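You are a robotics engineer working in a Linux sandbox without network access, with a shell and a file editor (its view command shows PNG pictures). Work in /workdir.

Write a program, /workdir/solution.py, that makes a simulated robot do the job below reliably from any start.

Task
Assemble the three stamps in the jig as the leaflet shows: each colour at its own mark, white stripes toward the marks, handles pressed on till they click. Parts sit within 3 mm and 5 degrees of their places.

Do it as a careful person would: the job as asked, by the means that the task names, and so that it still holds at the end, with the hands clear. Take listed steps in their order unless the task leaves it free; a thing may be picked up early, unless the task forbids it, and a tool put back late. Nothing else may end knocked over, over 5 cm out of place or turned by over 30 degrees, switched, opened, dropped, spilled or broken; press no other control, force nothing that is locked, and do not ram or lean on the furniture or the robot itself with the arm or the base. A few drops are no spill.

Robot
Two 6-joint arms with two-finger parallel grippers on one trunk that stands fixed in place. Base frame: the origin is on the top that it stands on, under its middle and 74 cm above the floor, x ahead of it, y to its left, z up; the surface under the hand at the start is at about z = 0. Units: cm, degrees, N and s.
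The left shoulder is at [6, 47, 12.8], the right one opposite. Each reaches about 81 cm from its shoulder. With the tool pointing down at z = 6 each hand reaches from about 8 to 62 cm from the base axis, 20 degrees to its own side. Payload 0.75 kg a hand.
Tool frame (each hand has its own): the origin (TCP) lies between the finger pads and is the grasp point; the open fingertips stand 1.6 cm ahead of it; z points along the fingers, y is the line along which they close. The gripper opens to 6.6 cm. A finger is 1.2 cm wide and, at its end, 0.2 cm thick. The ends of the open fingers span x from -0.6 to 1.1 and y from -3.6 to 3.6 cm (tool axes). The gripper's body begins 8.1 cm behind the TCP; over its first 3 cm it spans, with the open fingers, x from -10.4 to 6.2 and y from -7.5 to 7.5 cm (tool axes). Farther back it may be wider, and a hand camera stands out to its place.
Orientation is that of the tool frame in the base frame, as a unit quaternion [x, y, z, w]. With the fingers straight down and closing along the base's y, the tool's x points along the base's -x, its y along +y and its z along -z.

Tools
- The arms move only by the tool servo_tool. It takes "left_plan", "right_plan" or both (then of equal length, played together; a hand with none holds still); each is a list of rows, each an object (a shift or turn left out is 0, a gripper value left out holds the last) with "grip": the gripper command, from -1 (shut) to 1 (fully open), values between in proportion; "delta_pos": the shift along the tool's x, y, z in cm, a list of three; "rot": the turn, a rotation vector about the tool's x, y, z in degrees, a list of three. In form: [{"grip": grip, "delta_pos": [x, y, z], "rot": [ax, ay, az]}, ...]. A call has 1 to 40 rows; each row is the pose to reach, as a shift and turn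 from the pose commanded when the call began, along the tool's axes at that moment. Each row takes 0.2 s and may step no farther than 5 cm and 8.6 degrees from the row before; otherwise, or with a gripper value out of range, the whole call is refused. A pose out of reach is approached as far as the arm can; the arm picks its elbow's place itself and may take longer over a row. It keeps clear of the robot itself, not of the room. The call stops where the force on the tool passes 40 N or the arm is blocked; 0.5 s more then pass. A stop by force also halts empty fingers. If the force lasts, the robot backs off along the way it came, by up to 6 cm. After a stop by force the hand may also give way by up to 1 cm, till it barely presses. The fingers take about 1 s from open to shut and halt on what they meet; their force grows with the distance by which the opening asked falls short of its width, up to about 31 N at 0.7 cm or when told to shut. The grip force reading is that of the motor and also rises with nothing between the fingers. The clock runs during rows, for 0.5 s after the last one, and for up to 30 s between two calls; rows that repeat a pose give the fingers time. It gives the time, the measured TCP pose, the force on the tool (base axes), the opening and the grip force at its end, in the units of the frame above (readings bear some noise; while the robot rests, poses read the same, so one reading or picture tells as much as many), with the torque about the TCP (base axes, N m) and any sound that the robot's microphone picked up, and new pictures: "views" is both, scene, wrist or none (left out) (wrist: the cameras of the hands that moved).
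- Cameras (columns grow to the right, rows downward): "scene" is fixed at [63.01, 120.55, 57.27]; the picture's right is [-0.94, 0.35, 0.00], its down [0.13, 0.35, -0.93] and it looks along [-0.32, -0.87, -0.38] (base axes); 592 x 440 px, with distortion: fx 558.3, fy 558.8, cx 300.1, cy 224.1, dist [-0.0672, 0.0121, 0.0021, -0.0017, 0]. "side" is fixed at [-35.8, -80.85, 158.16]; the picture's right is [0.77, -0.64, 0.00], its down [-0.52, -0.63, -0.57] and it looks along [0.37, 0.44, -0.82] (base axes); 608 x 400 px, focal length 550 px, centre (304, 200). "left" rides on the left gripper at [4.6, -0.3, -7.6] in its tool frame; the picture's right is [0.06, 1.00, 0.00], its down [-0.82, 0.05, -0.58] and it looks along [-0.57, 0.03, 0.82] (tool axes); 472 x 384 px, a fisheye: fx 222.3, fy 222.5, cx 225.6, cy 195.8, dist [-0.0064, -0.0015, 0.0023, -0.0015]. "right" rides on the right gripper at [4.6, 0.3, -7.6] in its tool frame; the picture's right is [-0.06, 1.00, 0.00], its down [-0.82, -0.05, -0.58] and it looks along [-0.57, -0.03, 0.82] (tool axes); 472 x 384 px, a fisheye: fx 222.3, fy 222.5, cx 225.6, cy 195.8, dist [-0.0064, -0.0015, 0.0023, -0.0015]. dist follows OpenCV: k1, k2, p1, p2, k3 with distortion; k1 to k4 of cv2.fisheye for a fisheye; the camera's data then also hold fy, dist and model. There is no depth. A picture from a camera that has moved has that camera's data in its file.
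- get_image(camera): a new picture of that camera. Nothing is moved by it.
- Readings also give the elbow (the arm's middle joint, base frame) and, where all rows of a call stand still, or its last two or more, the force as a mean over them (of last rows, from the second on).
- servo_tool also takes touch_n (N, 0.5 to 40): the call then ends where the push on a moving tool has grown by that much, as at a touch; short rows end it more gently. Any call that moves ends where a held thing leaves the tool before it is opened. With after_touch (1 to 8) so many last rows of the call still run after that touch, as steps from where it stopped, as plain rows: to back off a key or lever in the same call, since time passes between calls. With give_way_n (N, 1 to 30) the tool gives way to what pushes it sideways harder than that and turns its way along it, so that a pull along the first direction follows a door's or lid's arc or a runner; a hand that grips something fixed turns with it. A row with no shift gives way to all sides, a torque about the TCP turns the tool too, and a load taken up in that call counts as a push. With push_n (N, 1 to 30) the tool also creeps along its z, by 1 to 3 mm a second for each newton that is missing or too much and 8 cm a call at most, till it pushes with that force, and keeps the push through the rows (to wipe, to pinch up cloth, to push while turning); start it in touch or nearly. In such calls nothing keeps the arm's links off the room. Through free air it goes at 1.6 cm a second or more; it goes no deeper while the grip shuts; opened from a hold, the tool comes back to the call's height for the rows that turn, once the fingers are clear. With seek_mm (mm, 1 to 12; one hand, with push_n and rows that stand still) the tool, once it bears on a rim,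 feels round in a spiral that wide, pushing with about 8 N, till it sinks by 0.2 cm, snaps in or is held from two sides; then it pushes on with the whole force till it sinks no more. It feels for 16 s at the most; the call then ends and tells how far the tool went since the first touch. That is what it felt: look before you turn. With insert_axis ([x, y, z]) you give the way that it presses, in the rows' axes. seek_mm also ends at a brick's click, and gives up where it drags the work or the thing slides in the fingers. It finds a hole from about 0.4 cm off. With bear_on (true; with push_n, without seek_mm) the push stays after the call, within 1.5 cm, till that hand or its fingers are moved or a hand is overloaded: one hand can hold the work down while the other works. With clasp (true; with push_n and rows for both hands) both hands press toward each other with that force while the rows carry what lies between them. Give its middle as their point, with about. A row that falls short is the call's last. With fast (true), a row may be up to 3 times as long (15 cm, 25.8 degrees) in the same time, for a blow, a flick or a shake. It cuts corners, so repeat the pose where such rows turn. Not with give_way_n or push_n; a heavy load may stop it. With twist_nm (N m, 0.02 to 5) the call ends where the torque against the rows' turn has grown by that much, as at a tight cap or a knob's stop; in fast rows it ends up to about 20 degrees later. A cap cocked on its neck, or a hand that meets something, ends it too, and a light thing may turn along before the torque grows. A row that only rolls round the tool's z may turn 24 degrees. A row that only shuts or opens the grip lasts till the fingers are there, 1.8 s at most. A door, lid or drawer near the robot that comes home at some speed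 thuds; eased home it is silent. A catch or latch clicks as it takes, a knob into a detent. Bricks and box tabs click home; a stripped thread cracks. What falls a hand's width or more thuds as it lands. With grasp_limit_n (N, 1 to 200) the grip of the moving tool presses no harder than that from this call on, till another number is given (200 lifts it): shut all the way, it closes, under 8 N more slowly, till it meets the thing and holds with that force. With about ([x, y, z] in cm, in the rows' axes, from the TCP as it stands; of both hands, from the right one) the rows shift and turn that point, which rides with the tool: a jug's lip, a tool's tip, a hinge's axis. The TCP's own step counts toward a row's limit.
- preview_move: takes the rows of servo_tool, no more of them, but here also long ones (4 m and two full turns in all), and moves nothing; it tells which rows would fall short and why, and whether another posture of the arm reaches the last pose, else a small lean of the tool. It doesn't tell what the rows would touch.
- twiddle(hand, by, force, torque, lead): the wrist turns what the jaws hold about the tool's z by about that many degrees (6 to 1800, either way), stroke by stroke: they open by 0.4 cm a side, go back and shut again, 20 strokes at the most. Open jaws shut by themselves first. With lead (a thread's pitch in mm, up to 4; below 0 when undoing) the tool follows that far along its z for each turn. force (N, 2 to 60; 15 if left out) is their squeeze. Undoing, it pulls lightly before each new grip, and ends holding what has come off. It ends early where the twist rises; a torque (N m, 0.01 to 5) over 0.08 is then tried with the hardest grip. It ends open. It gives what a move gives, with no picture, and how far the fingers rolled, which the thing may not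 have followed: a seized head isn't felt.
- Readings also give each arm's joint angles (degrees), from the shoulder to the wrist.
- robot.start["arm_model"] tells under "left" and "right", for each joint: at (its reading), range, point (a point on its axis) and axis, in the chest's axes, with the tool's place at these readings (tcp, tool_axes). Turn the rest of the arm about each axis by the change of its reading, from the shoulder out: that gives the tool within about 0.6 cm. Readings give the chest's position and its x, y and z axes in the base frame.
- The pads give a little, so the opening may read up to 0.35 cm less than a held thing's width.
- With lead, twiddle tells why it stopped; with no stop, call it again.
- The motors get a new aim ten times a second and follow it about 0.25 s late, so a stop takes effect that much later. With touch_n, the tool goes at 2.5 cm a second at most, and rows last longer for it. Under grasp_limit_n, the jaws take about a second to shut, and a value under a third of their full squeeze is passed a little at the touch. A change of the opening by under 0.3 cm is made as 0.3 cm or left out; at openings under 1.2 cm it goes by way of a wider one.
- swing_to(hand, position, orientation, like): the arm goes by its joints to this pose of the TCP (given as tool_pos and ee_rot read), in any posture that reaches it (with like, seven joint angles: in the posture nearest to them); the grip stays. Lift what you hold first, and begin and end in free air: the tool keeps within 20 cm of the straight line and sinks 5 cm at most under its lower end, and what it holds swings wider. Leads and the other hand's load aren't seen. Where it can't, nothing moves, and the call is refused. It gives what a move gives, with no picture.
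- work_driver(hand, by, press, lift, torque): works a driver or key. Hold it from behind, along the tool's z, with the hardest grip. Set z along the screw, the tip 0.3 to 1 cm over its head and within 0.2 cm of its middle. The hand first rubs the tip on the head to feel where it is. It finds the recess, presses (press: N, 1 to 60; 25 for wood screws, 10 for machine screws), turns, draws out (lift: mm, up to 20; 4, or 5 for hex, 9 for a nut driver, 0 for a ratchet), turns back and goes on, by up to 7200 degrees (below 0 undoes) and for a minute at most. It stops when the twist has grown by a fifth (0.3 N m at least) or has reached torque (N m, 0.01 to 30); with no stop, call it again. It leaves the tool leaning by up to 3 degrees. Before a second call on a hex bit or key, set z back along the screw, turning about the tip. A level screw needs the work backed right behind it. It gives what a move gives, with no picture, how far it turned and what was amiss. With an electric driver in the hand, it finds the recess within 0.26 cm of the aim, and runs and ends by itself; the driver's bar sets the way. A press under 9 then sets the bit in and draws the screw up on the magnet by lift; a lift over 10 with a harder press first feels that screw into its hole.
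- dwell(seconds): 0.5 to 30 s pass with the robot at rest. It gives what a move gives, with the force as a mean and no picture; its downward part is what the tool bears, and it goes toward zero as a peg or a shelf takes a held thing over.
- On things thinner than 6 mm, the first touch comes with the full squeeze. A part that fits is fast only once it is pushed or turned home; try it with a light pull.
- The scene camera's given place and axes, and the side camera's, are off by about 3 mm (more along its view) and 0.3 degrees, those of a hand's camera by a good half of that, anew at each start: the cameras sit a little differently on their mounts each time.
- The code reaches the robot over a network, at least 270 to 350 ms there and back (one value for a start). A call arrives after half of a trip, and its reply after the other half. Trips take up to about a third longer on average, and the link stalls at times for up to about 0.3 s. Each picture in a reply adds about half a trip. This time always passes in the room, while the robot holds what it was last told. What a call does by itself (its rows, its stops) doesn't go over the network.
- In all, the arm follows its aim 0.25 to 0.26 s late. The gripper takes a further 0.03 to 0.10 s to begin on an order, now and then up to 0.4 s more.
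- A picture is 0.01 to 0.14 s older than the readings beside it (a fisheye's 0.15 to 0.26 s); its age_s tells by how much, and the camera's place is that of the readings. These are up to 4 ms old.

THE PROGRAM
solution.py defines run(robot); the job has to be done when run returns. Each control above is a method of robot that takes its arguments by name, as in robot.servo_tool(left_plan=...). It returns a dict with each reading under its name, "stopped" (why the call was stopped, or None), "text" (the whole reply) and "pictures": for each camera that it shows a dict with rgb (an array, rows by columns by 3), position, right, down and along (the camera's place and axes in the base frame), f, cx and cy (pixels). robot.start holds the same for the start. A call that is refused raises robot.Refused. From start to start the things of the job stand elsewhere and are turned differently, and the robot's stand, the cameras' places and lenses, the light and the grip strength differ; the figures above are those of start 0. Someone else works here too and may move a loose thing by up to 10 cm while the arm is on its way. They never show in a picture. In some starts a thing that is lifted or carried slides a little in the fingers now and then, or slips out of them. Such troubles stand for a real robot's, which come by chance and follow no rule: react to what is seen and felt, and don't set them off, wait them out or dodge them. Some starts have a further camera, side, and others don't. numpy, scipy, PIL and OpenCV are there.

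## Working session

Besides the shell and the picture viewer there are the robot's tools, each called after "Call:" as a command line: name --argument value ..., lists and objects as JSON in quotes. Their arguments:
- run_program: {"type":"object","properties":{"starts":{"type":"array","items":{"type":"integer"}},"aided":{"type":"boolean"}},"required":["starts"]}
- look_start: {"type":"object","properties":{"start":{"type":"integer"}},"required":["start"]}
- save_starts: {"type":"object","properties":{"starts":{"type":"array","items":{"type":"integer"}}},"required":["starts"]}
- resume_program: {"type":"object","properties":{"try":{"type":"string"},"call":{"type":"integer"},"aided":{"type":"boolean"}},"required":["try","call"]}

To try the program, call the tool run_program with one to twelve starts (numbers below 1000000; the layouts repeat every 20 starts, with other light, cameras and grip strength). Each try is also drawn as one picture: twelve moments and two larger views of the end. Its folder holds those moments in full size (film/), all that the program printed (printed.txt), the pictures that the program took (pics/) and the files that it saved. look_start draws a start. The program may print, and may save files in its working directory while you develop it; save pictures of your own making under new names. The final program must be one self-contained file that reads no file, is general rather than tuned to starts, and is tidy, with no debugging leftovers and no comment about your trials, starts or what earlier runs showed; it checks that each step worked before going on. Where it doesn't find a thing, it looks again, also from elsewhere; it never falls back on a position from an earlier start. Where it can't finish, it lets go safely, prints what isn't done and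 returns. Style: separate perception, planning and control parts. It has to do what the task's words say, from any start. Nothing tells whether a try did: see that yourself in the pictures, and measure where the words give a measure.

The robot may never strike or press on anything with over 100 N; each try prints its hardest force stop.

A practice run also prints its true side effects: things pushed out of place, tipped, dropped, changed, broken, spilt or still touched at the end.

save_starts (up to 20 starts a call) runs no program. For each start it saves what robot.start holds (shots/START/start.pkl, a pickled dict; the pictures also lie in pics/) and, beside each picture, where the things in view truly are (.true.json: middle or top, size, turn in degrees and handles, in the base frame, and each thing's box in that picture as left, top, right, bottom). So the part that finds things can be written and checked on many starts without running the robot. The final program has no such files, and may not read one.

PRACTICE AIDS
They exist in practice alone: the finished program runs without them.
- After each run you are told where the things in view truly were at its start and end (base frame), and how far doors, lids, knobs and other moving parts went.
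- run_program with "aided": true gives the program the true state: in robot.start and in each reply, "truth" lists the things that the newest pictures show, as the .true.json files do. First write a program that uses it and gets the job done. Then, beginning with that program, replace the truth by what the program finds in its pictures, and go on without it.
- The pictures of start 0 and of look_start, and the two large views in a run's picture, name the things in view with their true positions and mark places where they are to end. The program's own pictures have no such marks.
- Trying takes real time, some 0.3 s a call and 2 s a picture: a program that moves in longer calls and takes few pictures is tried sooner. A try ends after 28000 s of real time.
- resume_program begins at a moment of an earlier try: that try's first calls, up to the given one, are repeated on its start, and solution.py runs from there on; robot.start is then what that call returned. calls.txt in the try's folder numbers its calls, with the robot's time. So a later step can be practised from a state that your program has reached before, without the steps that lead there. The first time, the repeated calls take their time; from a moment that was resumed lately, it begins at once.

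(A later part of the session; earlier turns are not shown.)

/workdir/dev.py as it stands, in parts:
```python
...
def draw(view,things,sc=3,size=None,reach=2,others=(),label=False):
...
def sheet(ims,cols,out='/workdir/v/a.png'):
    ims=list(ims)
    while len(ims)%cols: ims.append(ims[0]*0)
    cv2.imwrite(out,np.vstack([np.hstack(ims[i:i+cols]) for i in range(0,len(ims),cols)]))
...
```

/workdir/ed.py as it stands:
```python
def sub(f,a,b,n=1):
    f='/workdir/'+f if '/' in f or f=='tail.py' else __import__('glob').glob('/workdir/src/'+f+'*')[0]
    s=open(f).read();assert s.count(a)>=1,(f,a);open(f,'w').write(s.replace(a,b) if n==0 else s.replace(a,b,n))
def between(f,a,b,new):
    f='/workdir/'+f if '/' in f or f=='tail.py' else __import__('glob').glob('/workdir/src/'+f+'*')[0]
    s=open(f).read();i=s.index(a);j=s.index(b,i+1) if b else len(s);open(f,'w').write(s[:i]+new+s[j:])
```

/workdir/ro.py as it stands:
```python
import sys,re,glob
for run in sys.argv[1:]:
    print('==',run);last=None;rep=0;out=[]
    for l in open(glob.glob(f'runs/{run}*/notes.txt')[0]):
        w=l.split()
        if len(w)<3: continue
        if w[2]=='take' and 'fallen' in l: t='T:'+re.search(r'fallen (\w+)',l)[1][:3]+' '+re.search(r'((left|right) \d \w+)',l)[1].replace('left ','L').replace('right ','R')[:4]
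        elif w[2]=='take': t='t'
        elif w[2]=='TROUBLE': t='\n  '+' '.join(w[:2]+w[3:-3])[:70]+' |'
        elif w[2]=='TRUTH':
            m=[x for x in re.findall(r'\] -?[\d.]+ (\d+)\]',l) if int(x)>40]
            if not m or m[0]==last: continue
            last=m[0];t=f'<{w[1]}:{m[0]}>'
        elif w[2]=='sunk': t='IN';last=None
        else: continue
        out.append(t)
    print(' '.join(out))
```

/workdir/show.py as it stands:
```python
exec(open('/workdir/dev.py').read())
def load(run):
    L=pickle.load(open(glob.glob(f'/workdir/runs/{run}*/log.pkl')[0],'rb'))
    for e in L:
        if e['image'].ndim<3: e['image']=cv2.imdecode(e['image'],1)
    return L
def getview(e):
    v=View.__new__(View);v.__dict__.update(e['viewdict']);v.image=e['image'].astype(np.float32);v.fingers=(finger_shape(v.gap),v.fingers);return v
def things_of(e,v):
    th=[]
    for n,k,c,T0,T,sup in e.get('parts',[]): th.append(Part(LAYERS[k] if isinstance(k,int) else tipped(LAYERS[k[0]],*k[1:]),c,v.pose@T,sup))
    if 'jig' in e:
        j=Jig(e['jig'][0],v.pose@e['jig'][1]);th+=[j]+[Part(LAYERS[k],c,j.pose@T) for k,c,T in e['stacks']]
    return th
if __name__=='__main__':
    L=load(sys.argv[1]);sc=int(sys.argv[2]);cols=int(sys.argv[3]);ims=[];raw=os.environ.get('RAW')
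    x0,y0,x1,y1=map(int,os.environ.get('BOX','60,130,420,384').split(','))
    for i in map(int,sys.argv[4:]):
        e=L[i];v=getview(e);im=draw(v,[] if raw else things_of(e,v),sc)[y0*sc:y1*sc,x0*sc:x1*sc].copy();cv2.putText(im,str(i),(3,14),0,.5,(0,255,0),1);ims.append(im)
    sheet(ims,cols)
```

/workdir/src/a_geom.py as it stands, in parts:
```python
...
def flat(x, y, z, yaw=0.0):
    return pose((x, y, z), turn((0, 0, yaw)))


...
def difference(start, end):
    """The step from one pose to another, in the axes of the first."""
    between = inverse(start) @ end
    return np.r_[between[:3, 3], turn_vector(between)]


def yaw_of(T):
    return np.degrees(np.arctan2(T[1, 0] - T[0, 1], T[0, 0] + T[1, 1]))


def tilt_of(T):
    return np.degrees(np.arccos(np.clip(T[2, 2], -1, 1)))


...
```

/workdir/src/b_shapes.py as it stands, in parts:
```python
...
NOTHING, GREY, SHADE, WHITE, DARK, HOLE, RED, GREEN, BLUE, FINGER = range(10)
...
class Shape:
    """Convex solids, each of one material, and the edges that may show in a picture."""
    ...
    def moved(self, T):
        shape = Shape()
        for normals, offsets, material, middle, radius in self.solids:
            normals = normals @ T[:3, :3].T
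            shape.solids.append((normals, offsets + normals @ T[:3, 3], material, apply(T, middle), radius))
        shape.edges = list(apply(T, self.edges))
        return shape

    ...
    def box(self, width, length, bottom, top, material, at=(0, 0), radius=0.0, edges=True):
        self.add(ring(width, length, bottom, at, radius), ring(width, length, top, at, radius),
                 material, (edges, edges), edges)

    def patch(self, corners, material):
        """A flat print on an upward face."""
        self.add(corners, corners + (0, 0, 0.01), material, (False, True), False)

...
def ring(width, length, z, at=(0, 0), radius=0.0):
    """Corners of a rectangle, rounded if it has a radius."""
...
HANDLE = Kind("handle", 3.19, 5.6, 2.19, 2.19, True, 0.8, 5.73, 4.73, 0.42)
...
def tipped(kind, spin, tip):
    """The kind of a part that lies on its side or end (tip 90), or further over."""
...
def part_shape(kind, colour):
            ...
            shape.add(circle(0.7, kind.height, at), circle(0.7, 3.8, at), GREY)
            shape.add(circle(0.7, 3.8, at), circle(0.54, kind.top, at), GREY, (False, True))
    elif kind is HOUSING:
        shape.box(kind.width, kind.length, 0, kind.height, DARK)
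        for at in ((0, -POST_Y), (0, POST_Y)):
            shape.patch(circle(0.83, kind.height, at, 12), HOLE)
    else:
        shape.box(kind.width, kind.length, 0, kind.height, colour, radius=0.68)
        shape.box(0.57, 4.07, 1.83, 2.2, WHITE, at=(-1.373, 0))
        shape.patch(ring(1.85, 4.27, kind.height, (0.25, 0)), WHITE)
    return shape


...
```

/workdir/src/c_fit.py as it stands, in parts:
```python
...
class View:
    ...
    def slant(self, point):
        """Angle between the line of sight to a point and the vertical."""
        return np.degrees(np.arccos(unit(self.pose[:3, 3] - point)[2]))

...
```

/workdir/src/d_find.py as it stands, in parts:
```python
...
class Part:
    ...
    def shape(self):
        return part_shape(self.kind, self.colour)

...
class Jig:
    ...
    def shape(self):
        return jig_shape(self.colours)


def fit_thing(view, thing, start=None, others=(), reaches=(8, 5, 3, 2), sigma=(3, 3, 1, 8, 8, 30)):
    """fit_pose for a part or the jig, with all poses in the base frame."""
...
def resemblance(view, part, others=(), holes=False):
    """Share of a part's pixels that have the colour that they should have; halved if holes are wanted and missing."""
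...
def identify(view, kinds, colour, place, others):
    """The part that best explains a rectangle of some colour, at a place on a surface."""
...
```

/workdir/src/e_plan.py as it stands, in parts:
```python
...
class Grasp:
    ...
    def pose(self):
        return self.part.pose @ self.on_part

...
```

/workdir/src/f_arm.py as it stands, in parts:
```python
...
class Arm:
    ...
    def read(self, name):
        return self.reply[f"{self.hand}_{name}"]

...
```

Call:
run_program --starts '[202,204,206,210]' --aided true

```text
start 202: the program ran to its end; ended at 2176 s after 914 calls; force stops 0; side effects: none; picture: runs/032_start202/film.png
truly, at the start (base frame, cm): dust cover middle [24.3, 25.7, 1.4], turned -91.0 degrees; red die holder middle [35.4, 34.1, 2.7], turned -144.0 degrees; stamp housing middle [20.5, -23.8, 1.5], turned 46.0 degrees; dust cover middle [30.6, 25.7, 1.4], turned 139.0 degrees; blue die holder middle [47.0, 38.3, 2.7], turned 164.0 degrees; stamp housing middle [45.8, -16.8, 1.5], turned 59.0 degrees; dust cover middle [41.5, 20.0, 1.4], turned 6.0 degrees; green die holder middle [16.5, 23.0, 2.4], turned 13.0 degrees; stamp housing middle [31.1, -33.5, 1.5], turned -103.0 degrees; red stamp handle middle [41.2, -36.9, 1.7], turned -169.0 degrees; blue stamp handle middle [23.5, -31.6, 1.7], turned 0.0 degrees; green stamp handle middle [28.5, -20.9, 1.7], turned 75.0 degrees; stamp jig middle [34.0, 2.0, 1.0], turned -90.0 degrees; cover board middle [33.9, 31.1, 0.3], turned -91.0 degrees; handle board middle [35.0, -28.5, 0.3], turned -90.0 degrees; stamp leaflet middle [61.1, -9.0, 13.3], turned -90.0 degrees
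truly, at the end (base frame, cm): dust cover middle [34.7, 10.3, 2.2], turned 90.0 degrees; red die holder middle [34.8, 10.3, 3.7], turned -90.0 degrees; stamp housing middle [34.8, 10.3, 3.8], turned 90.0 degrees; dust cover middle [34.7, -6.3, 2.2], turned 90.0 degrees; blue die holder middle [34.7, 2.1, 3.7], turned -90.0 degrees; stamp housing middle [34.7, 2.1, 3.8], turned 90.0 degrees; dust cover middle [34.7, 2.1, 2.2], turned -90.0 degrees; green die holder middle [34.7, -6.3, 3.7], turned -90.0 degrees; stamp housing middle [34.6, -6.3, 3.8], turned 90.0 degrees; red stamp handle middle [34.8, 10.3, 5.8], turned -90.0 degrees; blue stamp handle middle [34.7, 2.1, 5.8], turned -90.0 degrees; green stamp handle middle [34.7, -6.3, 5.8], turned -90.0 degrees; cover board middle [33.9, 31.1, 0.3], turned -91.0 degrees; handle board middle [35.0, -28.5, 0.3], turned -90.0 degrees; printed yellow t-shirt middle [32.1, 56.3, 3.2], its own corners (two of the hem, then the upper outer ends) [[32.5, 48.4, 0.1], [31.7, 55.6, 0.1], [41.9, 61.2, 0.1], [24.4, 50.8, 0.1]], the middle of its top edge [34.3, 64.7, 0.5], 20% lying open; stamp jig middle [34.0, 2.0, 1.0], turned -90.0 degrees
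The green stamp is done. The blue stamp is done. The red stamp is done. 6 troubles
calls 914 pics 221 cpu 218

start 204: the program ran to its end; ended at 1975 s after 805 calls; force stops 0; side effects: none; picture: runs/032_start204/film.png
truly, at the start (base frame, cm): dust cover middle [20.0, 24.7, 1.4], turned -14.0 degrees; red die holder middle [39.6, 27.8, 2.7], turned -177.0 degrees; stamp housing middle [22.2, -28.1, 1.5], turned 165.0 degrees; dust cover middle [28.4, 14.2, 1.4], turned 157.0 degrees; blue die holder middle [49.1, 30.4, 2.7], turned -119.0 degrees; stamp housing middle [34.6, -22.3, 1.5], turned -144.0 degrees; dust cover middle [29.3, 23.2, 1.4], turned 130.0 degrees; green die holder middle [23.9, 34.0, 2.7], turned 25.0 degrees; stamp housing middle [41.6, -31.0, 1.5], turned 149.0 degrees; red stamp handle middle [50.6, -40.3, 1.6], turned -104.0 degrees; blue stamp handle middle [28.6, -37.4, 1.7], turned -25.0 degrees; green stamp handle middle [43.6, -43.3, 1.7], turned 82.0 degrees; stamp jig middle [34.0, -3.0, 1.0], turned -90.0 degrees; cover board middle [34.8, 24.7, 0.3], turned -90.0 degrees; stamp leaflet middle [61.0, -3.0, 13.3], turned -90.0 degrees; handle board middle [35.0, -33.5, 0.3], turned -90.0 degrees
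truly, at the end (base frame, cm): dust cover middle [21.4, -0.4, 0.8], turned 94.0 degrees; red die holder middle [34.7, 5.3, 3.7], turned -90.0 degrees; stamp housing middle [34.8, -11.3, 3.8], turned -90.0 degrees; dust cover middle [34.7, -11.3, 2.2], turned -90.0 degrees; blue die holder middle [49.1, 30.4, 2.7], turned -119.0 degrees; stamp housing middle [34.7, 5.3, 3.8], turned -90.0 degrees; dust cover middle [34.7, 5.3, 2.2], turned -90.0 degrees; green die holder middle [34.7, -11.3, 3.7], turned -90.0 degrees; stamp housing middle [21.2, -14.6, 0.9], turned 91.0 degrees; red stamp handle middle [34.7, 5.3, 5.8], turned -90.0 degrees; blue stamp handle middle [28.6, -37.4, 1.7], turned -25.0 degrees; green stamp handle middle [34.7, -11.3, 5.8], turned -90.0 degrees; handle board middle [35.0, -33.5, 0.3], turned -90.0 degrees; cover board middle [34.8, 24.7, 0.3], turned -90.0 degrees; printed yellow t-shirt middle [32.1, 51.3, 3.2], its own corners (two of the hem, then the upper outer ends) [[32.5, 43.4, 0.1], [31.7, 50.6, 0.1], [41.9, 56.2, 0.1], [24.4, 45.8, 0.1]], the middle of its top edge [34.3, 59.7, 0.5], 20% lying open; stamp jig middle [34.0, -3.0, 1.0], turned -90.0 degrees
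The green stamp is done. The blue stamp is not done, it lacks: dust cover, die holder, housing, handle. The red stamp is done. 7 troubles
calls 805 pics 179 cpu 246

start 206: the program ran to its end; ended at 2822 s after 1148 calls; force stops 0; side effects: none; picture: runs/032_start206/film.png
truly, at the start (base frame, cm): dust cover middle [22.0, 38.0, 1.4], turned 175.0 degrees; red die holder middle [31.3, 14.2, 2.5], turned 80.0 degrees; stamp housing middle [21.7, -27.2, 1.5], turned 7.0 degrees; dust cover middle [33.0, 28.7, 1.4], turned -170.0 degrees; blue die holder middle [41.4, 22.2, 2.7], turned 78.0 degrees; stamp housing middle [34.7, -20.8, 1.4], turned 143.0 degrees; dust cover middle [46.1, 16.2, 1.4], turned 176.0 degrees; green die holder middle [8.7, 18.5, 2.1], turned 141.0 degrees; stamp housing middle [39.5, -30.4, 1.5], turned -115.0 degrees; red stamp handle middle [50.0, -32.1, 1.6], turned -41.0 degrees; blue stamp handle middle [22.1, -36.3, 1.7], turned 109.0 degrees; green stamp handle middle [41.8, -39.3, 1.7], turned -172.0 degrees; stamp jig middle [34.0, -3.0, 1.0], turned -90.0 degrees; stamp leaflet middle [61.0, -3.0, 13.3], turned -90.0 degrees; cover board middle [35.0, 27.5, 0.3], turned -90.0 degrees; handle board middle [34.2, -34.2, 0.3], turned -89.0 degrees
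truly, at the end (base frame, cm): dust cover middle [34.7, -3.1, 2.2], turned -90.0 degrees; red die holder middle [34.7, 5.3, 3.7], turned -90.0 degrees; stamp housing middle [34.7, 5.3, 3.8], turned -90.0 degrees; dust cover middle [34.7, -11.3, 2.2], turned 90.0 degrees; blue die holder middle [34.7, -3.1, 3.7], turned -90.0 degrees; stamp housing middle [34.7, -3.1, 3.8], turned 90.0 degrees; dust cover middle [34.7, 5.3, 2.2], turned 90.0 degrees; green die holder middle [34.7, -11.3, 3.7], turned -90.0 degrees; stamp housing middle [34.7, -11.3, 3.8], turned 90.0 degrees; red stamp handle middle [34.7, 5.3, 5.8], turned -90.0 degrees; blue stamp handle middle [34.7, -3.1, 5.8], turned -90.0 degrees; green stamp handle middle [34.7, -11.3, 5.8], turned -90.0 degrees; handle board middle [34.2, -34.2, 0.3], turned -89.0 degrees; cover board middle [35.0, 27.5, 0.3], turned -90.0 degrees; printed yellow t-shirt middle [32.1, 51.3, 3.2], its own corners (two of the hem, then the upper outer ends) [[32.5, 43.4, 0.1], [31.7, 50.6, 0.1], [41.9, 56.2, 0.1], [24.4, 45.8, 0.1]], the middle of its top edge [34.3, 59.7, 0.5], 20% lying open; stamp jig middle [34.0, -3.0, 1.0], turned -90.0 degrees
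The green stamp is done. The blue stamp is done. The red stamp is done. 8 troubles
calls 1148 pics 258 cpu 273

start 210: the program ran to its end; ended at 2793 s after 1152 calls; force stops 1, the hardest at 42 N; side effects: none; picture: runs/032_start210/film.png
truly, at the start (base frame, cm): dust cover middle [17.2, 28.2, 1.1], turned 138.0 degrees; red die holder middle [39.5, 27.0, 2.7], turned -120.0 degrees; stamp housing middle [25.3, -25.7, 1.5], turned -68.0 degrees; dust cover middle [30.2, 14.7, 1.3], turned 77.0 degrees; blue die holder middle [51.2, 33.4, 2.5], turned 119.0 degrees; stamp housing middle [35.2, -27.2, 1.5], turned 85.0 degrees; dust cover middle [38.3, 19.4, 1.4], turned -87.0 degrees; green die holder middle [26.7, 27.7, 2.7], turned -105.0 degrees; stamp housing middle [48.4, -33.0, 1.5], turned -149.0 degrees; red stamp handle middle [37.3, -41.0, 1.7], turned 39.0 degrees; blue stamp handle middle [20.4, -36.2, 1.7], turned 164.0 degrees; green stamp handle middle [35.0, -34.4, 1.7], turned -11.0 degrees; stamp jig middle [34.0, -3.0, 1.0], turned -90.0 degrees; cover board middle [35.0, 27.5, 0.3], turned -90.0 degrees; stamp leaflet middle [61.7, -2.2, 13.3], turned -89.0 degrees; handle board middle [33.3, -33.7, 0.3], turned -87.0 degrees
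truly, at the end (base frame, cm): dust cover middle [34.7, -11.1, 2.2], turned -90.0 degrees; red die holder middle [34.7, 5.3, 3.7], turned -90.0 degrees; stamp housing middle [34.7, -3.1, 3.8], turned 89.0 degrees; dust cover middle [34.7, -3.1, 2.2], turned -90.0 degrees; blue die holder middle [34.7, -3.1, 3.7], turned -90.0 degrees; stamp housing middle [34.7, -11.2, 3.8], turned -90.0 degrees; dust cover middle [34.7, 5.3, 2.2], turned 90.0 degrees; green die holder middle [34.7, -11.2, 3.8], turned -90.0 degrees; stamp housing middle [34.7, 5.3, 3.8], turned 90.0 degrees; red stamp handle middle [34.7, 5.3, 5.8], turned -90.0 degrees; blue stamp handle middle [34.7, -3.1, 5.8], turned -90.0 degrees; green stamp handle middle [24.9, -0.4, 1.6], turned 123.0 degrees; cover board middle [35.0, 27.5, 0.3], turned -90.0 degrees; handle board middle [33.3, -33.7, 0.3], turned -87.0 degrees; printed yellow t-shirt middle [32.1, 51.3, 3.2], its own corners (two of the hem, then the upper outer ends) [[32.5, 43.4, 0.1], [31.7, 50.6, 0.1], [41.9, 56.2, 0.1], [24.4, 45.8, 0.1]], the middle of its top edge [34.3, 59.7, 0.5], 20% lying open; stamp jig middle [34.0, -3.0, 1.0], turned -90.0 degrees
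The green stamp is not done, it lacks: handle. The blue stamp is done. The red stamp is done. 19 troubles
calls 1152 pics 272 cpu 299
```

```bash
cd /workdir && python ro.py 032_start202 032_start204 032_start206 032_start210
```

```text
== 032_start202

  c76 p19 the dust cover is no longer under the hand | t IN t IN t IN 
  c184 p51 the red die holder is no longer under the hand | t IN t IN IN t t IN 
  c353 p96 TIPPED ON PURPOSE housing | t IN T:hou R2 T <p111:101> t <p115:90> t IN 
  c481 p126 the fallen housing is not where it was | <p128:90> T:hou L2 T t IN 
  c597 p157 TIPPED ON PURPOSE green handle | <p158:180> t t T:han R0 F <p170:178> <p171:171> t IN <p185:180> t IN <p195:180> T:han R2 T <p198:99> <p199:90> T:han L2 T 
  c814 p200 the green fallen handle is no longer under the hand | T:han R2 F T:han R0 T t IN
== 032_start204

  c47 p12 TIPPED ON PURPOSE dust cover | <p13:180> t IN <p24:180> T:dus L2 F <p27:179> t T:dus R2 F <p33:180> 
  c141 p33 the fallen dust cover is no longer under the hand | t IN <p42:180> T:dus R2 F <p47:179> T:dus L0 T <p51:91> <p52:93> <p53:90> T:dus R0 F <p56:91> <p57:90> T:dus R2 T <p60:172> T:dus R0 F <p64:179> <p65:180> T:dus R2 T <p68:98> <p69:90> T:dus L2 F T:dus L2 T 
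  c371 p75 the fallen dust cover is no longer under the hand | 
  c382 p77 the dust cover is not where it was | 
  c399 p82 the dust cover is not where it was | 
  c410 p85 the dust cover is not where it was | T:dus L2 T 
  c436 p93 the fallen dust cover is no longer under the hand | T:dus L2 F <p99:89> <p100:90> T:dus L0 T t IN t t IN t IN t t t IN t IN t t IN
== 032_start206

  c46 p12 TIPPED ON PURPOSE dust cover | <p13:90> t IN IN <p29:90> T:dus L0 T t t IN t IN 
  c255 p62 TIPPED ON PURPOSE green die holder | <p63:90> t IN <p74:90> T:die L2 T t 
  c348 p82 the blue die holder is not where it was | t IN t IN 
  c438 p109 TIPPED ON PURPOSE housing | <p110:180> t IN t IN IN <p134:180> T:hou R2 F T:hou L0 T 
  c550 p141 the fingers met something beside the fallen housing | T:hou L0 T <p145:89> <p146:90> T:hou R2 T 
  c590 p148 the fingers shut to 0.0 cm on a part of 5.6 cm | T:hou L0 T <p153:178> <p154:180> T:hou L2 F <p157:175> T:hou L0 T <p161:89> <p162:90> T:hou R2 T 
  c682 p164 the fingers shut to 0.0 cm on a part of 5.6 cm | T:hou L0 T <p169:178> T:hou L2 F <p173:174> <p174:180> T:hou L0 T <p177:89> <p178:90> T:hou L2 F <p181:89> <p182:90> T:hou L2 T t IN 
  c875 p202 TIPPED ON PURPOSE green handle | <p203:180> t IN <p216:180> T:han L0 F <p219:179> T:han L2 T <p223:99> <p224:90> T:han R2 T t t IN IN t IN
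== 032_start210

  c64 p16 TIPPED ON PURPOSE dust cover | t IN T:dus L2 T <p29:180> 
  c110 p29 the fallen dust cover is no longer under the hand | T:dus L2 T <p34:99> t 
  c145 p36 the dust cover is no longer under the hand | t IN <p48:90> T:dus R2 F 
  c191 p50 the fallen dust cover is no longer under the hand | T:dus R2 T 
  c208 p55 the fingers shut to 0.19 cm on a part of 5.6 cm | t IN 
  c255 p68 TIPPED ON PURPOSE red die holder | <p69:90> T:die R2 T 
  c269 p71 the arm fell short | T:die R2 T 
  c279 p73 the arm fell short | t T:die L2 F <p81:89> <p82:90> t IN <p93:90> T:die L0 T t t IN t IN 
  c478 p121 TIPPED ON PURPOSE housing | t IN T:hou L0 F <p135:180> T:hou R2 T <p139:101> <p140:90> T:hou L2 T t IN t t IN 
  c719 p176 TIPPED ON PURPOSE green handle | <p177:90> t IN IN <p192:90> T:han R2 T 
  c784 p193 the green fallen handle is no longer under the hand | T:han R0 F t t IN IN IN IN <p225:90> T:han L2 T 
  c919 p226 the green fallen handle is no longer under the hand | T:han L2 T 
  c935 p229 the green fallen handle is no longer under the hand | T:han R0 F T:han L2 T 
  c973 p236 the green fallen handle is no longer under the hand | T:han L2 T 
  c983 p239 the green fallen handle is no longer under the hand | T:han L2 F T:han L2 T 
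  c1026 p247 stopped in row 17 (left hand): the force on the tool passed | T:han R0 T <p251:91> 
  c1047 p252 the hand does not come to rest over the green fallen handle | <p253:90> T:han R2 T 
  c1056 p254 the green fallen handle is no longer under the hand | T:han R2 T 
  c1066 p257 the green fallen handle is no longer under the hand | T:han L2 F <p262:91> <p263:90> T:han L0 F T:han L2 F
```

```bash
cd /workdir && awk '{c=substr($1,2)+0} c>=830 && c<=912' runs/032_start210/notes.txt | grep -v "stack\| seat " | sed 's/\[dust cove[^]]*\][^]]*\]//; s/\[[a-z ]* die [^]]*\][^]]*\]//' | cut -c1-200 | head -90
```

```text
c833 p202 set down [21.01 3.97 -0.05] 0.13 [-0.20 -2.60 11.90]
c839 p203       TRUTH [[red stamp [20.90 4.10 1.10] -89.00 0] [green sta [16.70 -3.90 1.60] -30.00 90]]
c839 p203 scan [[green fallen handle 180 90 [16.03 -3.22 1.76] 56.97 0.77]]
c839 p203 take red handle 2 left 0 True 0.45 o/p/s 0 0 1.50 [20.66 4.53 0.24] 0.45
c842 p204       TRUTH [[red stamp [20.90 4.10 1.10] -89.00 0] [green sta [16.70 -3.90 1.60] -30.00 90]]
c844 p205       TRUTH [[red stamp [20.90 4.10 1.10] -89.00 0] [green sta [16.70 -3.90 1.60] -30.00 90]]
c845 p205 at grasp [-0.14 0.00 0.18 -0.16 0.02 -0.11] 0.81
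c849 p206       TRUTH [[red stamp [37.60 5.00 9.80] -86.00 1]]
c849 p206 held [-0.16 0.01 -2.57 0.01 -0.06 0.09] 0.75
c851 p207       TRUTH [  [stamp hou [34.60 5.30 3.80] 90.00 0] [red stamp [34.60 5.50 7.80] -90.00 1]]
c851 p207 held [-0.16 0.01 -2.57 0.01 -0.05 0.11] 0.75
c852 p207   misfit [0.02 0.09 0.40 0.28 -0.05 -0.07]
c853 p207   misfit [0.02 0.00 0.43 -0.18 -0.06 -0.09]
c854 p208       TRUTH [  [stamp hou [34.60 5.30 3.80] 90.00 0] [red stamp [34.60 5.30 7.30] -90.00 1]]
c854 p208 held [-0.16 0.01 -2.57 0.02 -0.05 0.12] 0.75
c854 p208   misfit [-0.00 -0.03 0.39 -0.18 0.06 -0.12]
c856 p209       TRUTH [  [stamp hou [34.70 5.20 3.80] 90.00 0] [red stamp [34.60 5.10 6.80] -90.00 1]]
c856 p209 held [-0.16 0.01 -2.57 0.02 -0.04 0.13] 0.76
c856 p209 sunk -0.06 [0.01 -0.20 0.94 -0.91 -0.21 -0.16] [4.90 -6.00 9.00]
c859 p210       TRUTH [[red stamp [37.30 5.20 9.90] -89.00 1]]
c859 p210 held [-0.16 0.01 -2.57 0.03 -0.04 0.14] 0.75
c861 p211       TRUTH [  [stamp hou [34.70 5.20 3.80] 90.00 0] [red stamp [34.60 5.40 8.10] -90.00 1]]
c861 p211 held [-0.16 0.01 -2.57 0.03 -0.04 0.14] 0.75
c862 p211   misfit [0.00 0.03 0.54 -0.14 -0.03 -0.03]
c863 p212       TRUTH [  [stamp hou [34.70 5.20 3.80] 90.00 0] [red stamp [34.60 5.20 7.40] -90.00 1]]
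c863 p212 held [-0.16 0.01 -2.57 0.03 -0.03 0.14] 0.76
c863 p212   misfit [-0.04 0.01 0.55 -0.19 0.08 -0.06]
c865 p213       TRUTH [  [stamp hou [34.70 5.20 3.80] 90.00 0] [red stamp [34.60 5.20 6.80] -90.00 1]]
c865 p213 held [-0.16 0.01 -2.57 0.04 -0.03 0.14] 0.75
c865 p213 sunk -0.09 [-0.04 -0.08 0.91 -0.64 -0.47 -0.07] [1.80 -1.50 4.70]
c868 p214       TRUTH [[red stamp [37.30 5.20 9.90] -89.00 1]]
c868 p214 held [-0.16 0.01 -2.57 0.04 -0.03 0.15] 0.75
c870 p215       TRUTH [  [stamp hou [34.80 5.30 3.80] 90.00 0] [red stamp [34.30 5.40 7.90] -91.00 0]]
c870 p215 held [-0.17 0.01 -2.57 0.05 -0.02 0.16] 0.76
c871 p215   misfit [0.14 0.03 0.79 -0.37 -0.43 -0.17]
c872 p215   misfit [0.14 -0.06 1.14 -0.14 -0.77 -0.06]
c873 p215   misfit [0.09 0.02 0.96 -0.14 -0.54 -0.05]
c874 p215   misfit [0.02 0.02 0.85 -0.26 -0.32 -0.17]
c875 p216       TRUTH [  [stamp hou [34.80 5.30 3.80] 90.00 0] [red stamp [34.50 5.30 7.80] -91.00 1]]
c875 p216 held [-0.16 0.01 -2.57 0.05 -0.02 0.16] 0.75
c875 p216   misfit [-0.01 0.01 0.87 -0.42 -0.34 -0.23]
c877 p217       TRUTH [  [stamp hou [34.80 5.30 3.80] 90.00 0] [red stamp [34.60 5.10 6.80] -91.00 2]]
c877 p217 held [-0.17 0.01 -2.57 0.06 -0.01 0.16] 0.75
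c877 p217 sunk -0.07 [-0.02 -0.21 0.93 -1.11 -1.00 -0.34] [4.30 -6.50 9.80]
c880 p218       TRUTH [[red stamp [37.30 5.30 10.00] -89.00 1]]
c880 p218 held [-0.16 0.01 -2.57 0.06 -0.01 0.17] 0.75
c882 p219       TRUTH [  [stamp hou [34.70 5.30 3.80] 90.00 0] [red stamp [34.80 5.50 8.30] -91.00 1]]
c882 p219 held [-0.17 0.01 -2.57 0.07 -0.01 0.16] 0.75
c883 p219   misfit [0.01 0.05 0.36 -0.16 0.09 -0.06]
c884 p219   misfit [-0.05 -0.00 0.42 -0.17 0.09 0.06]
c885 p219   misfit [0.10 -0.01 0.91 -0.27 -0.14 0.05]
c886 p219   misfit [0.03 0.00 0.63 -0.15 -0.25 0.05]
c887 p220       TRUTH [  [stamp hou [34.70 5.30 3.80] 90.00 0] [red stamp [34.60 5.30 7.50] -90.00 1]]
c887 p220 held [-0.17 0.01 -2.57 0.07 -0.00 0.17] 0.76
c887 p220   misfit [-0.05 -0.00 0.61 -0.19 0.04 -0.06]
c889 p221       TRUTH [  [stamp hou [34.70 5.30 3.80] 90.00 0] [red stamp [34.60 5.20 6.60] -90.00 1]]
c889 p221 held [-0.17 0.01 -2.57 0.07 0.01 0.17] 0.76
c889 p221 sunk -0.26 [0.03 -0.11 0.74 -0.59 -0.46 -0.12] [1.60 -1.60 3.90]
c891 p222       TRUTH [  [stamp hou [34.60 5.30 3.80] 90.00 0] [red stamp [34.60 5.20 5.90] -90.00 1]]
c891 p222 held [-0.17 0.01 -2.57 0.08 0.01 0.16] 0.76
c891 p222 in [0.01 -0.14 0.07 -0.75 -0.72 -0.20] [1.00 -2.40 7.60]
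c910 p224 TEXT heard: snap
c910 p224 press 7 [34.86 5.62 8.72] [3.40 -3.60 25.10] [snap]
```

```bash
cd /workdir && ls -la runs/032*/log.pkl; BOX=100,100,372,384 python show.py 032_start210 1 6 192 193 225 226 228 229 235 236 238 239 254 257
```

```text
-rw-r--r-- 1 agent agent 24494590 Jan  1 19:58 runs/032_start202/log.pkl
-rw-r--r-- 1 agent agent 17932725 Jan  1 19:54 runs/032_start204/log.pkl
-rw-r--r-- 1 agent agent 27070660 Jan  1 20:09 runs/032_start206/log.pkl
-rw-r--r-- 1 agent agent 28055665 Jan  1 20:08 runs/032_start210/log.pkl
```

View /workdir/v/a.png

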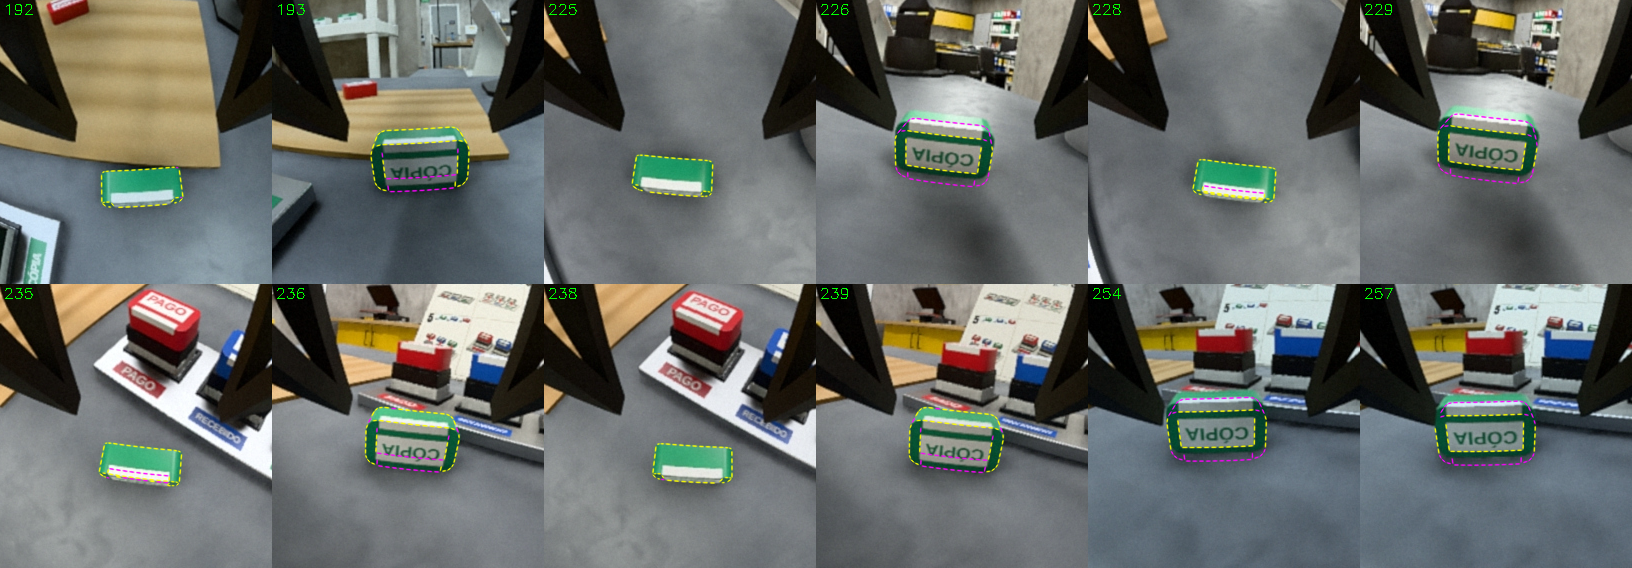

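```bash
cd /workdir && BOX=180,200,320,320 python show.py 032_start210 4 3 193 226 236 && grep -n "p193 \|p226 \|p236 " runs/032_start210/notes.txt | head -5 | cut -c1-200; python - <<'E'
exec(open('/workdir/show.py').read().split("if __name__")[0])
L=load('032_start210')
for i in (193,226,229,236,239,254,257):
    e=L[i];v=getview(e);p=things_of(e,v)[0]
    f=fit_thing(v,p,None,[],(3,2));print(i,p.support,f.support,resemblance(v,p),p.pose[:3,3],tilt_of(p.pose),(v.pose@e['parts'][0][3])[:3,3])
E
```

```text
442:c784 p193       TRUTH [[green sta [24.00 -19.30 1.60] 11.00 90]]
443:c784 p193 TROUBLE the green fallen handle is no longer under the hand [23.52 -15.63 6.29]
540:c919 p226       TRUTH [[green sta [16.70 -3.90 1.60] -30.00 90]]
541:c919 p226 TROUBLE the green fallen handle is no longer under the hand [18.80 -0.41 6.39]
564:c973 p236       TRUTH [[green sta [24.90 0.20 1.60] 120.00 90]]
193 0.3327687633007016 0.6337580338748743 0.525328330206379 [ 24.2  -19.36   0.03] 0.9190425277107104 [ 24.1  -19.34  -0.15]
226 0.329170922307634 0.46560929895028147 0.71751968503937 [17.87 -4.34  0.59] 3.616574302122117 [16.7  -3.52  0.23]
229 0.32280668904656357 0.4574630308820264 0.7207472959685349 [17.84 -4.35  0.62] 3.711333923753657 [16.8  -3.45  0.21]
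236 0.3241139424101526 0.5911715935679476 0.5596059113300492 [25.01  1.61 -0.51] 4.359702607062124 [24.72  0.64  0.13]
239 0.32903559223191653 0.5943052980932284 0.5590551181102362 [25.    1.61 -0.52] 4.4571293854828085 [24.73  0.6   0.09]
254 0.3316319985210936 0.4691374905829837 0.6947463768115942 [25.36  0.82 -0.4 ] 0.6007393514926 [25.    0.52  0.01]
257 0.31396807698241097 0.4606843080788543 0.6858685868586859 [25.38  0.84 -0.42] 0.6932652817071705 [25.04  0.53  0.01]
```

View /workdir/v/a.png

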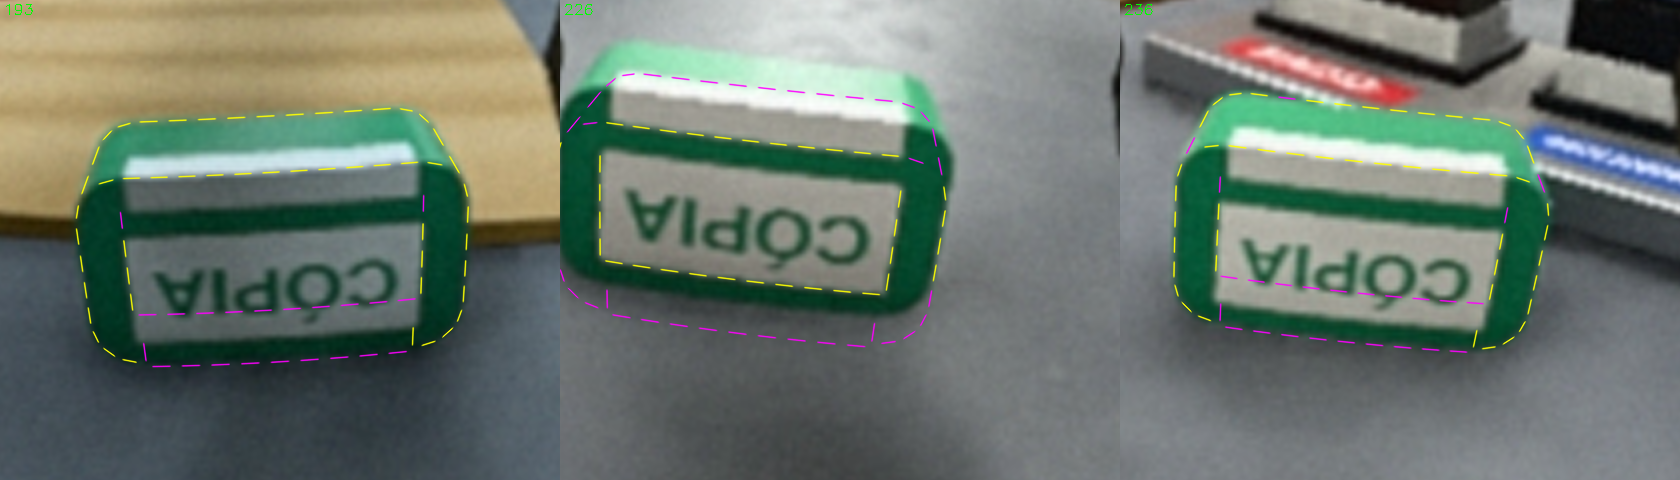

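```bash
cd /workdir && cat > t_dbg.py <<'E'
exec(open('/workdir/show.py').read().split("if __name__")[0])
L=load('032_start210');ims=[]
orig=part_shape
def mk(b):
    k=HANDLE;shape=Shape();shape.box(k.width,k.length,0,k.height,GREEN,radius=0.68)
    shape.box(0.57,4.07,b,2.2,WHITE,at=(-1.373,0));shape.patch(ring(1.85,4.27,k.height,(0.25,0)),WHITE);return shape
for i in (177,192,225,235,253):
    e=L[i];v=getview(e);t=[t for t in e['truth'] if 'green stamp' in t['name']][0]
    c=e['parts'][0] if 'parts' in e else None
    print(i,t['centre'],t['yaw'],round(v.slant(np.array(t['centre']))))
    for b in(1.83,1.7,1.6,1.5):
        S=mk(b);part_shape=lambda kind,c:S.moved(kind.frame)
        o=[]
        for spin in(0,180):
            k=tipped(HANDLE,spin,90);p=identify(v,(k,),GREEN,flat(*t['centre'][:2],0,t['yaw']+90),[])
            o+=[spin,round(p.support,2),round(resemblance(v,p),2),round(yaw_of(p.pose)),round(tilt_of(p.pose))]
            if b in(1.83,1.6) and i in(177,192,235): ims.append(draw(v,[p],4,(100,70)))
        print('  ',b,*o)
sheet(ims,4)
E
python t_dbg.py
```

```text
177 [24.0, -19.3, 1.6] 11.0 27
   1.83 0 0.67 0.89 99 6 180 0.72 0.79 100 0
   1.7 0 0.8 0.91 100 4 180 0.72 0.79 100 0
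   1.6 0 0.9 0.93 100 1 180 0.72 0.79 100 0
   1.5 0 0.9 0.93 100 2 180 0.72 0.79 100 0
192 [24.0, -19.3, 1.6] 11.0 10
   1.83 0 0.83 0.9 101 10 180 0.76 0.8 101 1
   1.7 0 0.87 0.95 101 10 180 0.76 0.8 101 1
   1.6 0 0.86 0.97 100 1 180 0.76 0.8 101 1
   1.5 0 0.9 0.98 101 12 180 0.76 0.8 101 1
225 [16.7, -3.9, 1.6] -30.0 13
   1.83 0 0.67 0.91 57 9 180 0.78 0.79 56 0
   1.7 0 0.71 0.95 57 9 180 0.78 0.79 56 0
   1.6 0 0.86 0.96 56 0 180 0.78 0.79 56 0
   1.5 0 0.94 0.98 57 12 180 0.78 0.79 56 0
235 [24.9, 0.2, 1.6] 120.0 10
   1.83 0 0.66 0.91 -153 7 180 0.77 0.79 -153 1
   1.7 0 0.9 0.93 -153 8 180 0.77 0.79 -153 1
   1.6 0 0.92 0.96 -153 1 180 0.77 0.79 -153 1
   1.5 0 0.92 0.98 -153 9 180 0.77 0.79 -153 1
253 [25.0, 0.7, 1.6] 119.0 11
   1.83 0 0.84 0.91 -152 8 180 0.78 0.79 -152 1
   1.7 0 0.7 0.95 -152 7 180 0.78 0.79 -152 1
   1.6 0 0.88 0.97 -151 2 180 0.78 0.79 -152 1
   1.5 0 0.89 0.97 -151 2 180 0.78 0.79 -152 1
```

View /workdir/v/a.png

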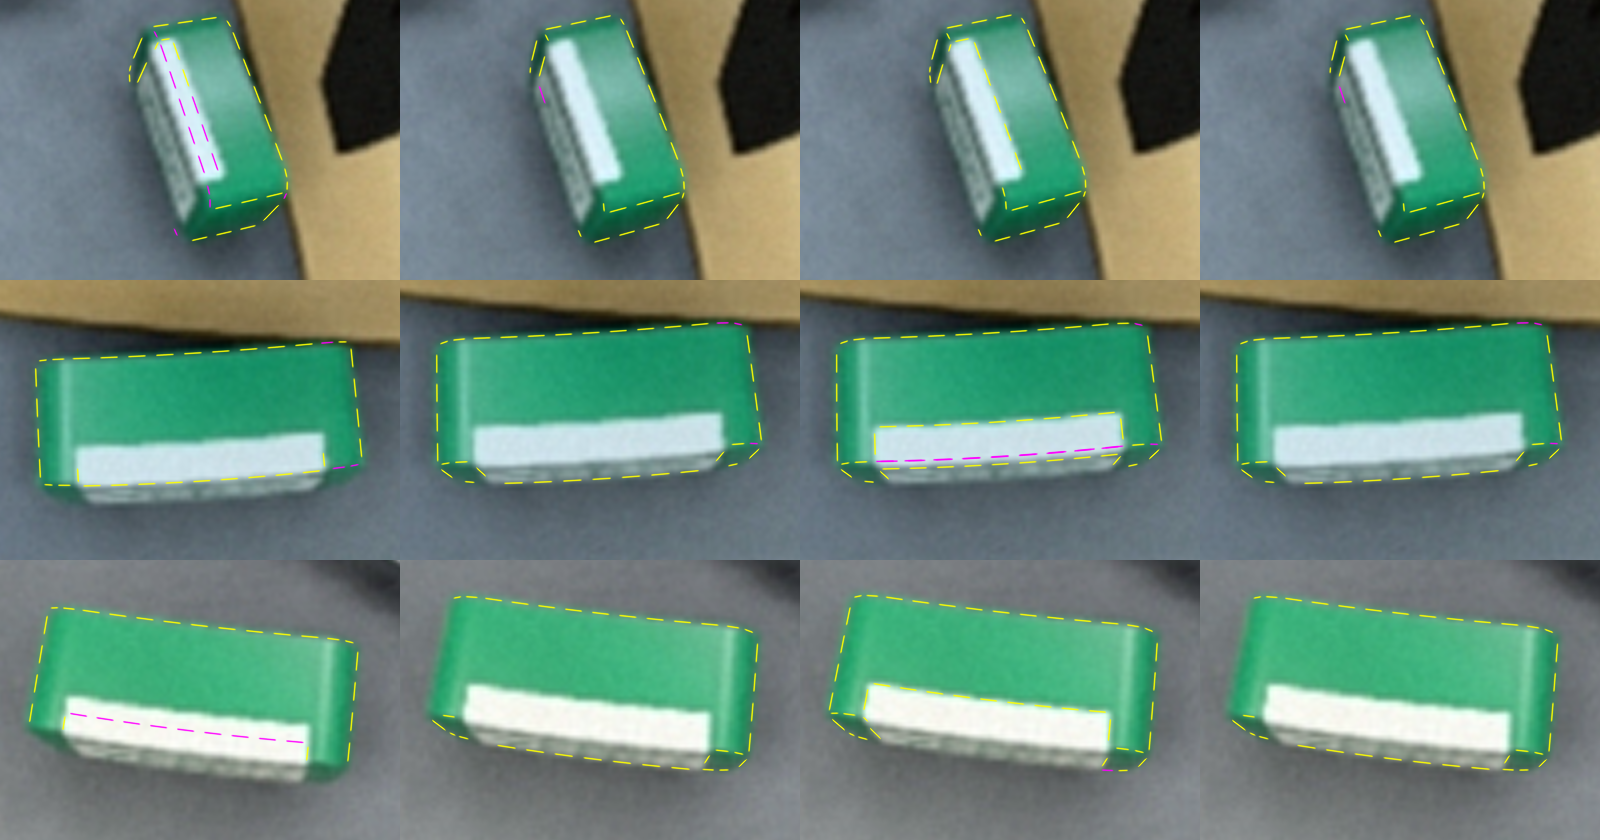

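```bash
cd /workdir && cat > t_dbg.py <<'E'
exec(open('/workdir/show.py').read().split("if __name__")[0])
import multiprocessing as mp
cases=[]
for run in('032_start210','032_start206','032_start202'):
    L=load(run)
    for i,e in enumerate(L):
        for n,k,c,T0,T,sup in e.get('parts',[]):
            if k[0]==3 and k[2]==0 and sup>.5: cases.append((n,e,c,T,HANDLE))
L=load('032_start210')
cases=cases[::3]
def mk(c,b,xo,xi):
    k=HANDLE;shape=Shape();shape.box(k.width,k.length,0,k.height,c,radius=0.68)
    shape.box(xo-xi,4.07,b,2.2,WHITE,at=(-(xo+xi)/2,0));shape.patch(ring(1.85,4.27,k.height,(0.25,0)),WHITE);return shape
def work(a):
    global part_shape
    out={}
    for n,e,c,T,k in cases:
        v=getview(e);S=mk(c,*a);part_shape=lambda kind,c:S
        p=Part(k,c,v.pose@T);f=fit_thing(v,p,None,[],(3,2,2),(.3,.3,.3,1,1,2));d=difference(p.pose,f.pose);p.pose=f.pose
        out.setdefault(n,[]).append([f.support,resemblance(v,p),*d[:3],d[4]])
    return a,{n:(len(x),np.mean(x,0)) for n,x in out.items()}
with mp.Pool(2) as P:
    for r in P.map(work,[(1.83,1.658,1.088),(1.57,1.658,1.088),(1.57,1.63,1.088),(1.57,1.605,1.088),(1.62,1.605,1.088),(1.5,1.605,1.088)]): print(*r)
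E
OMP_NUM_THREADS=1 python t_dbg.py
```

```text
(1.83, 1.658, 1.088) {'track': (11, array([ 0.92,  0.87, -0.  , -0.  , -0.  ,  0.03])), 'track_held': (28, array([ 0.86,  0.89, -0.01, -0.  ,  0.01,  0.28]))}
(1.57, 1.658, 1.088) {'track': (11, array([ 0.93,  0.88,  0.  , -0.  , -0.01,  0.13])), 'track_held': (28, array([ 0.94,  0.9 , -0.01, -0.  ,  0.  ,  0.49]))}
(1.57, 1.63, 1.088) {'track': (11, array([ 0.94,  0.88, -0.  , -0.  , -0.  ,  0.06])), 'track_held': (28, array([ 0.95,  0.9 , -0.01, -0.  ,  0.01,  0.24]))}
(1.57, 1.605, 1.088) {'track': (11, array([ 0.93,  0.88, -0.  ,  0.  ,  0.  , -0.05])), 'track_held': (28, array([ 0.92,  0.9 , -0.02, -0.  ,  0.02,  0.04]))}
(1.62, 1.605, 1.088) {'track': (11, array([ 0.91,  0.88,  0.  ,  0.  ,  0.  , -0.08])), 'track_held': (28, array([ 0.89,  0.9 , -0.02, -0.  ,  0.02,  0.05]))}
(1.5, 1.605, 1.088) {'track': (11, array([ 0.93,  0.88, -0.  , -0.  ,  0.  ,  0.06])), 'track_held': (28, array([ 0.93,  0.9 , -0.01, -0.  ,  0.02,  0.18]))}
```

```bash
cd /workdir && python - <<'E'
from ed import *
sub('b','shape.box(0.57, 4.07, 1.83, 2.2, WHITE, at=(-1.373, 0))','shape.box(0.54, 4.07, 1.56, 2.2, WHITE, at=(-1.36, 0))')
E
export BOX=120,150,352,384; python show.py 032_start206 1 7 146 147 148 162 163 164 141; cp v/a.png v/1.png; python show.py 032_start210 1 7 28 29 35 36 49 50 55; cp v/a.png v/2.png;  python show.py 032_start204 1 7 32 33 74 75 77 92 93; cp v/a.png v/3.png; python show.py 032_start202 1 7 18 19 50 51 126 199 200; python -c "
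import cv2,numpy as np
cv2.imwrite('v/a.png',np.vstack([cv2.imread(f'v/{i}.png') for i in (1,2,3,'a')]))"
```

```text
(no output)
```

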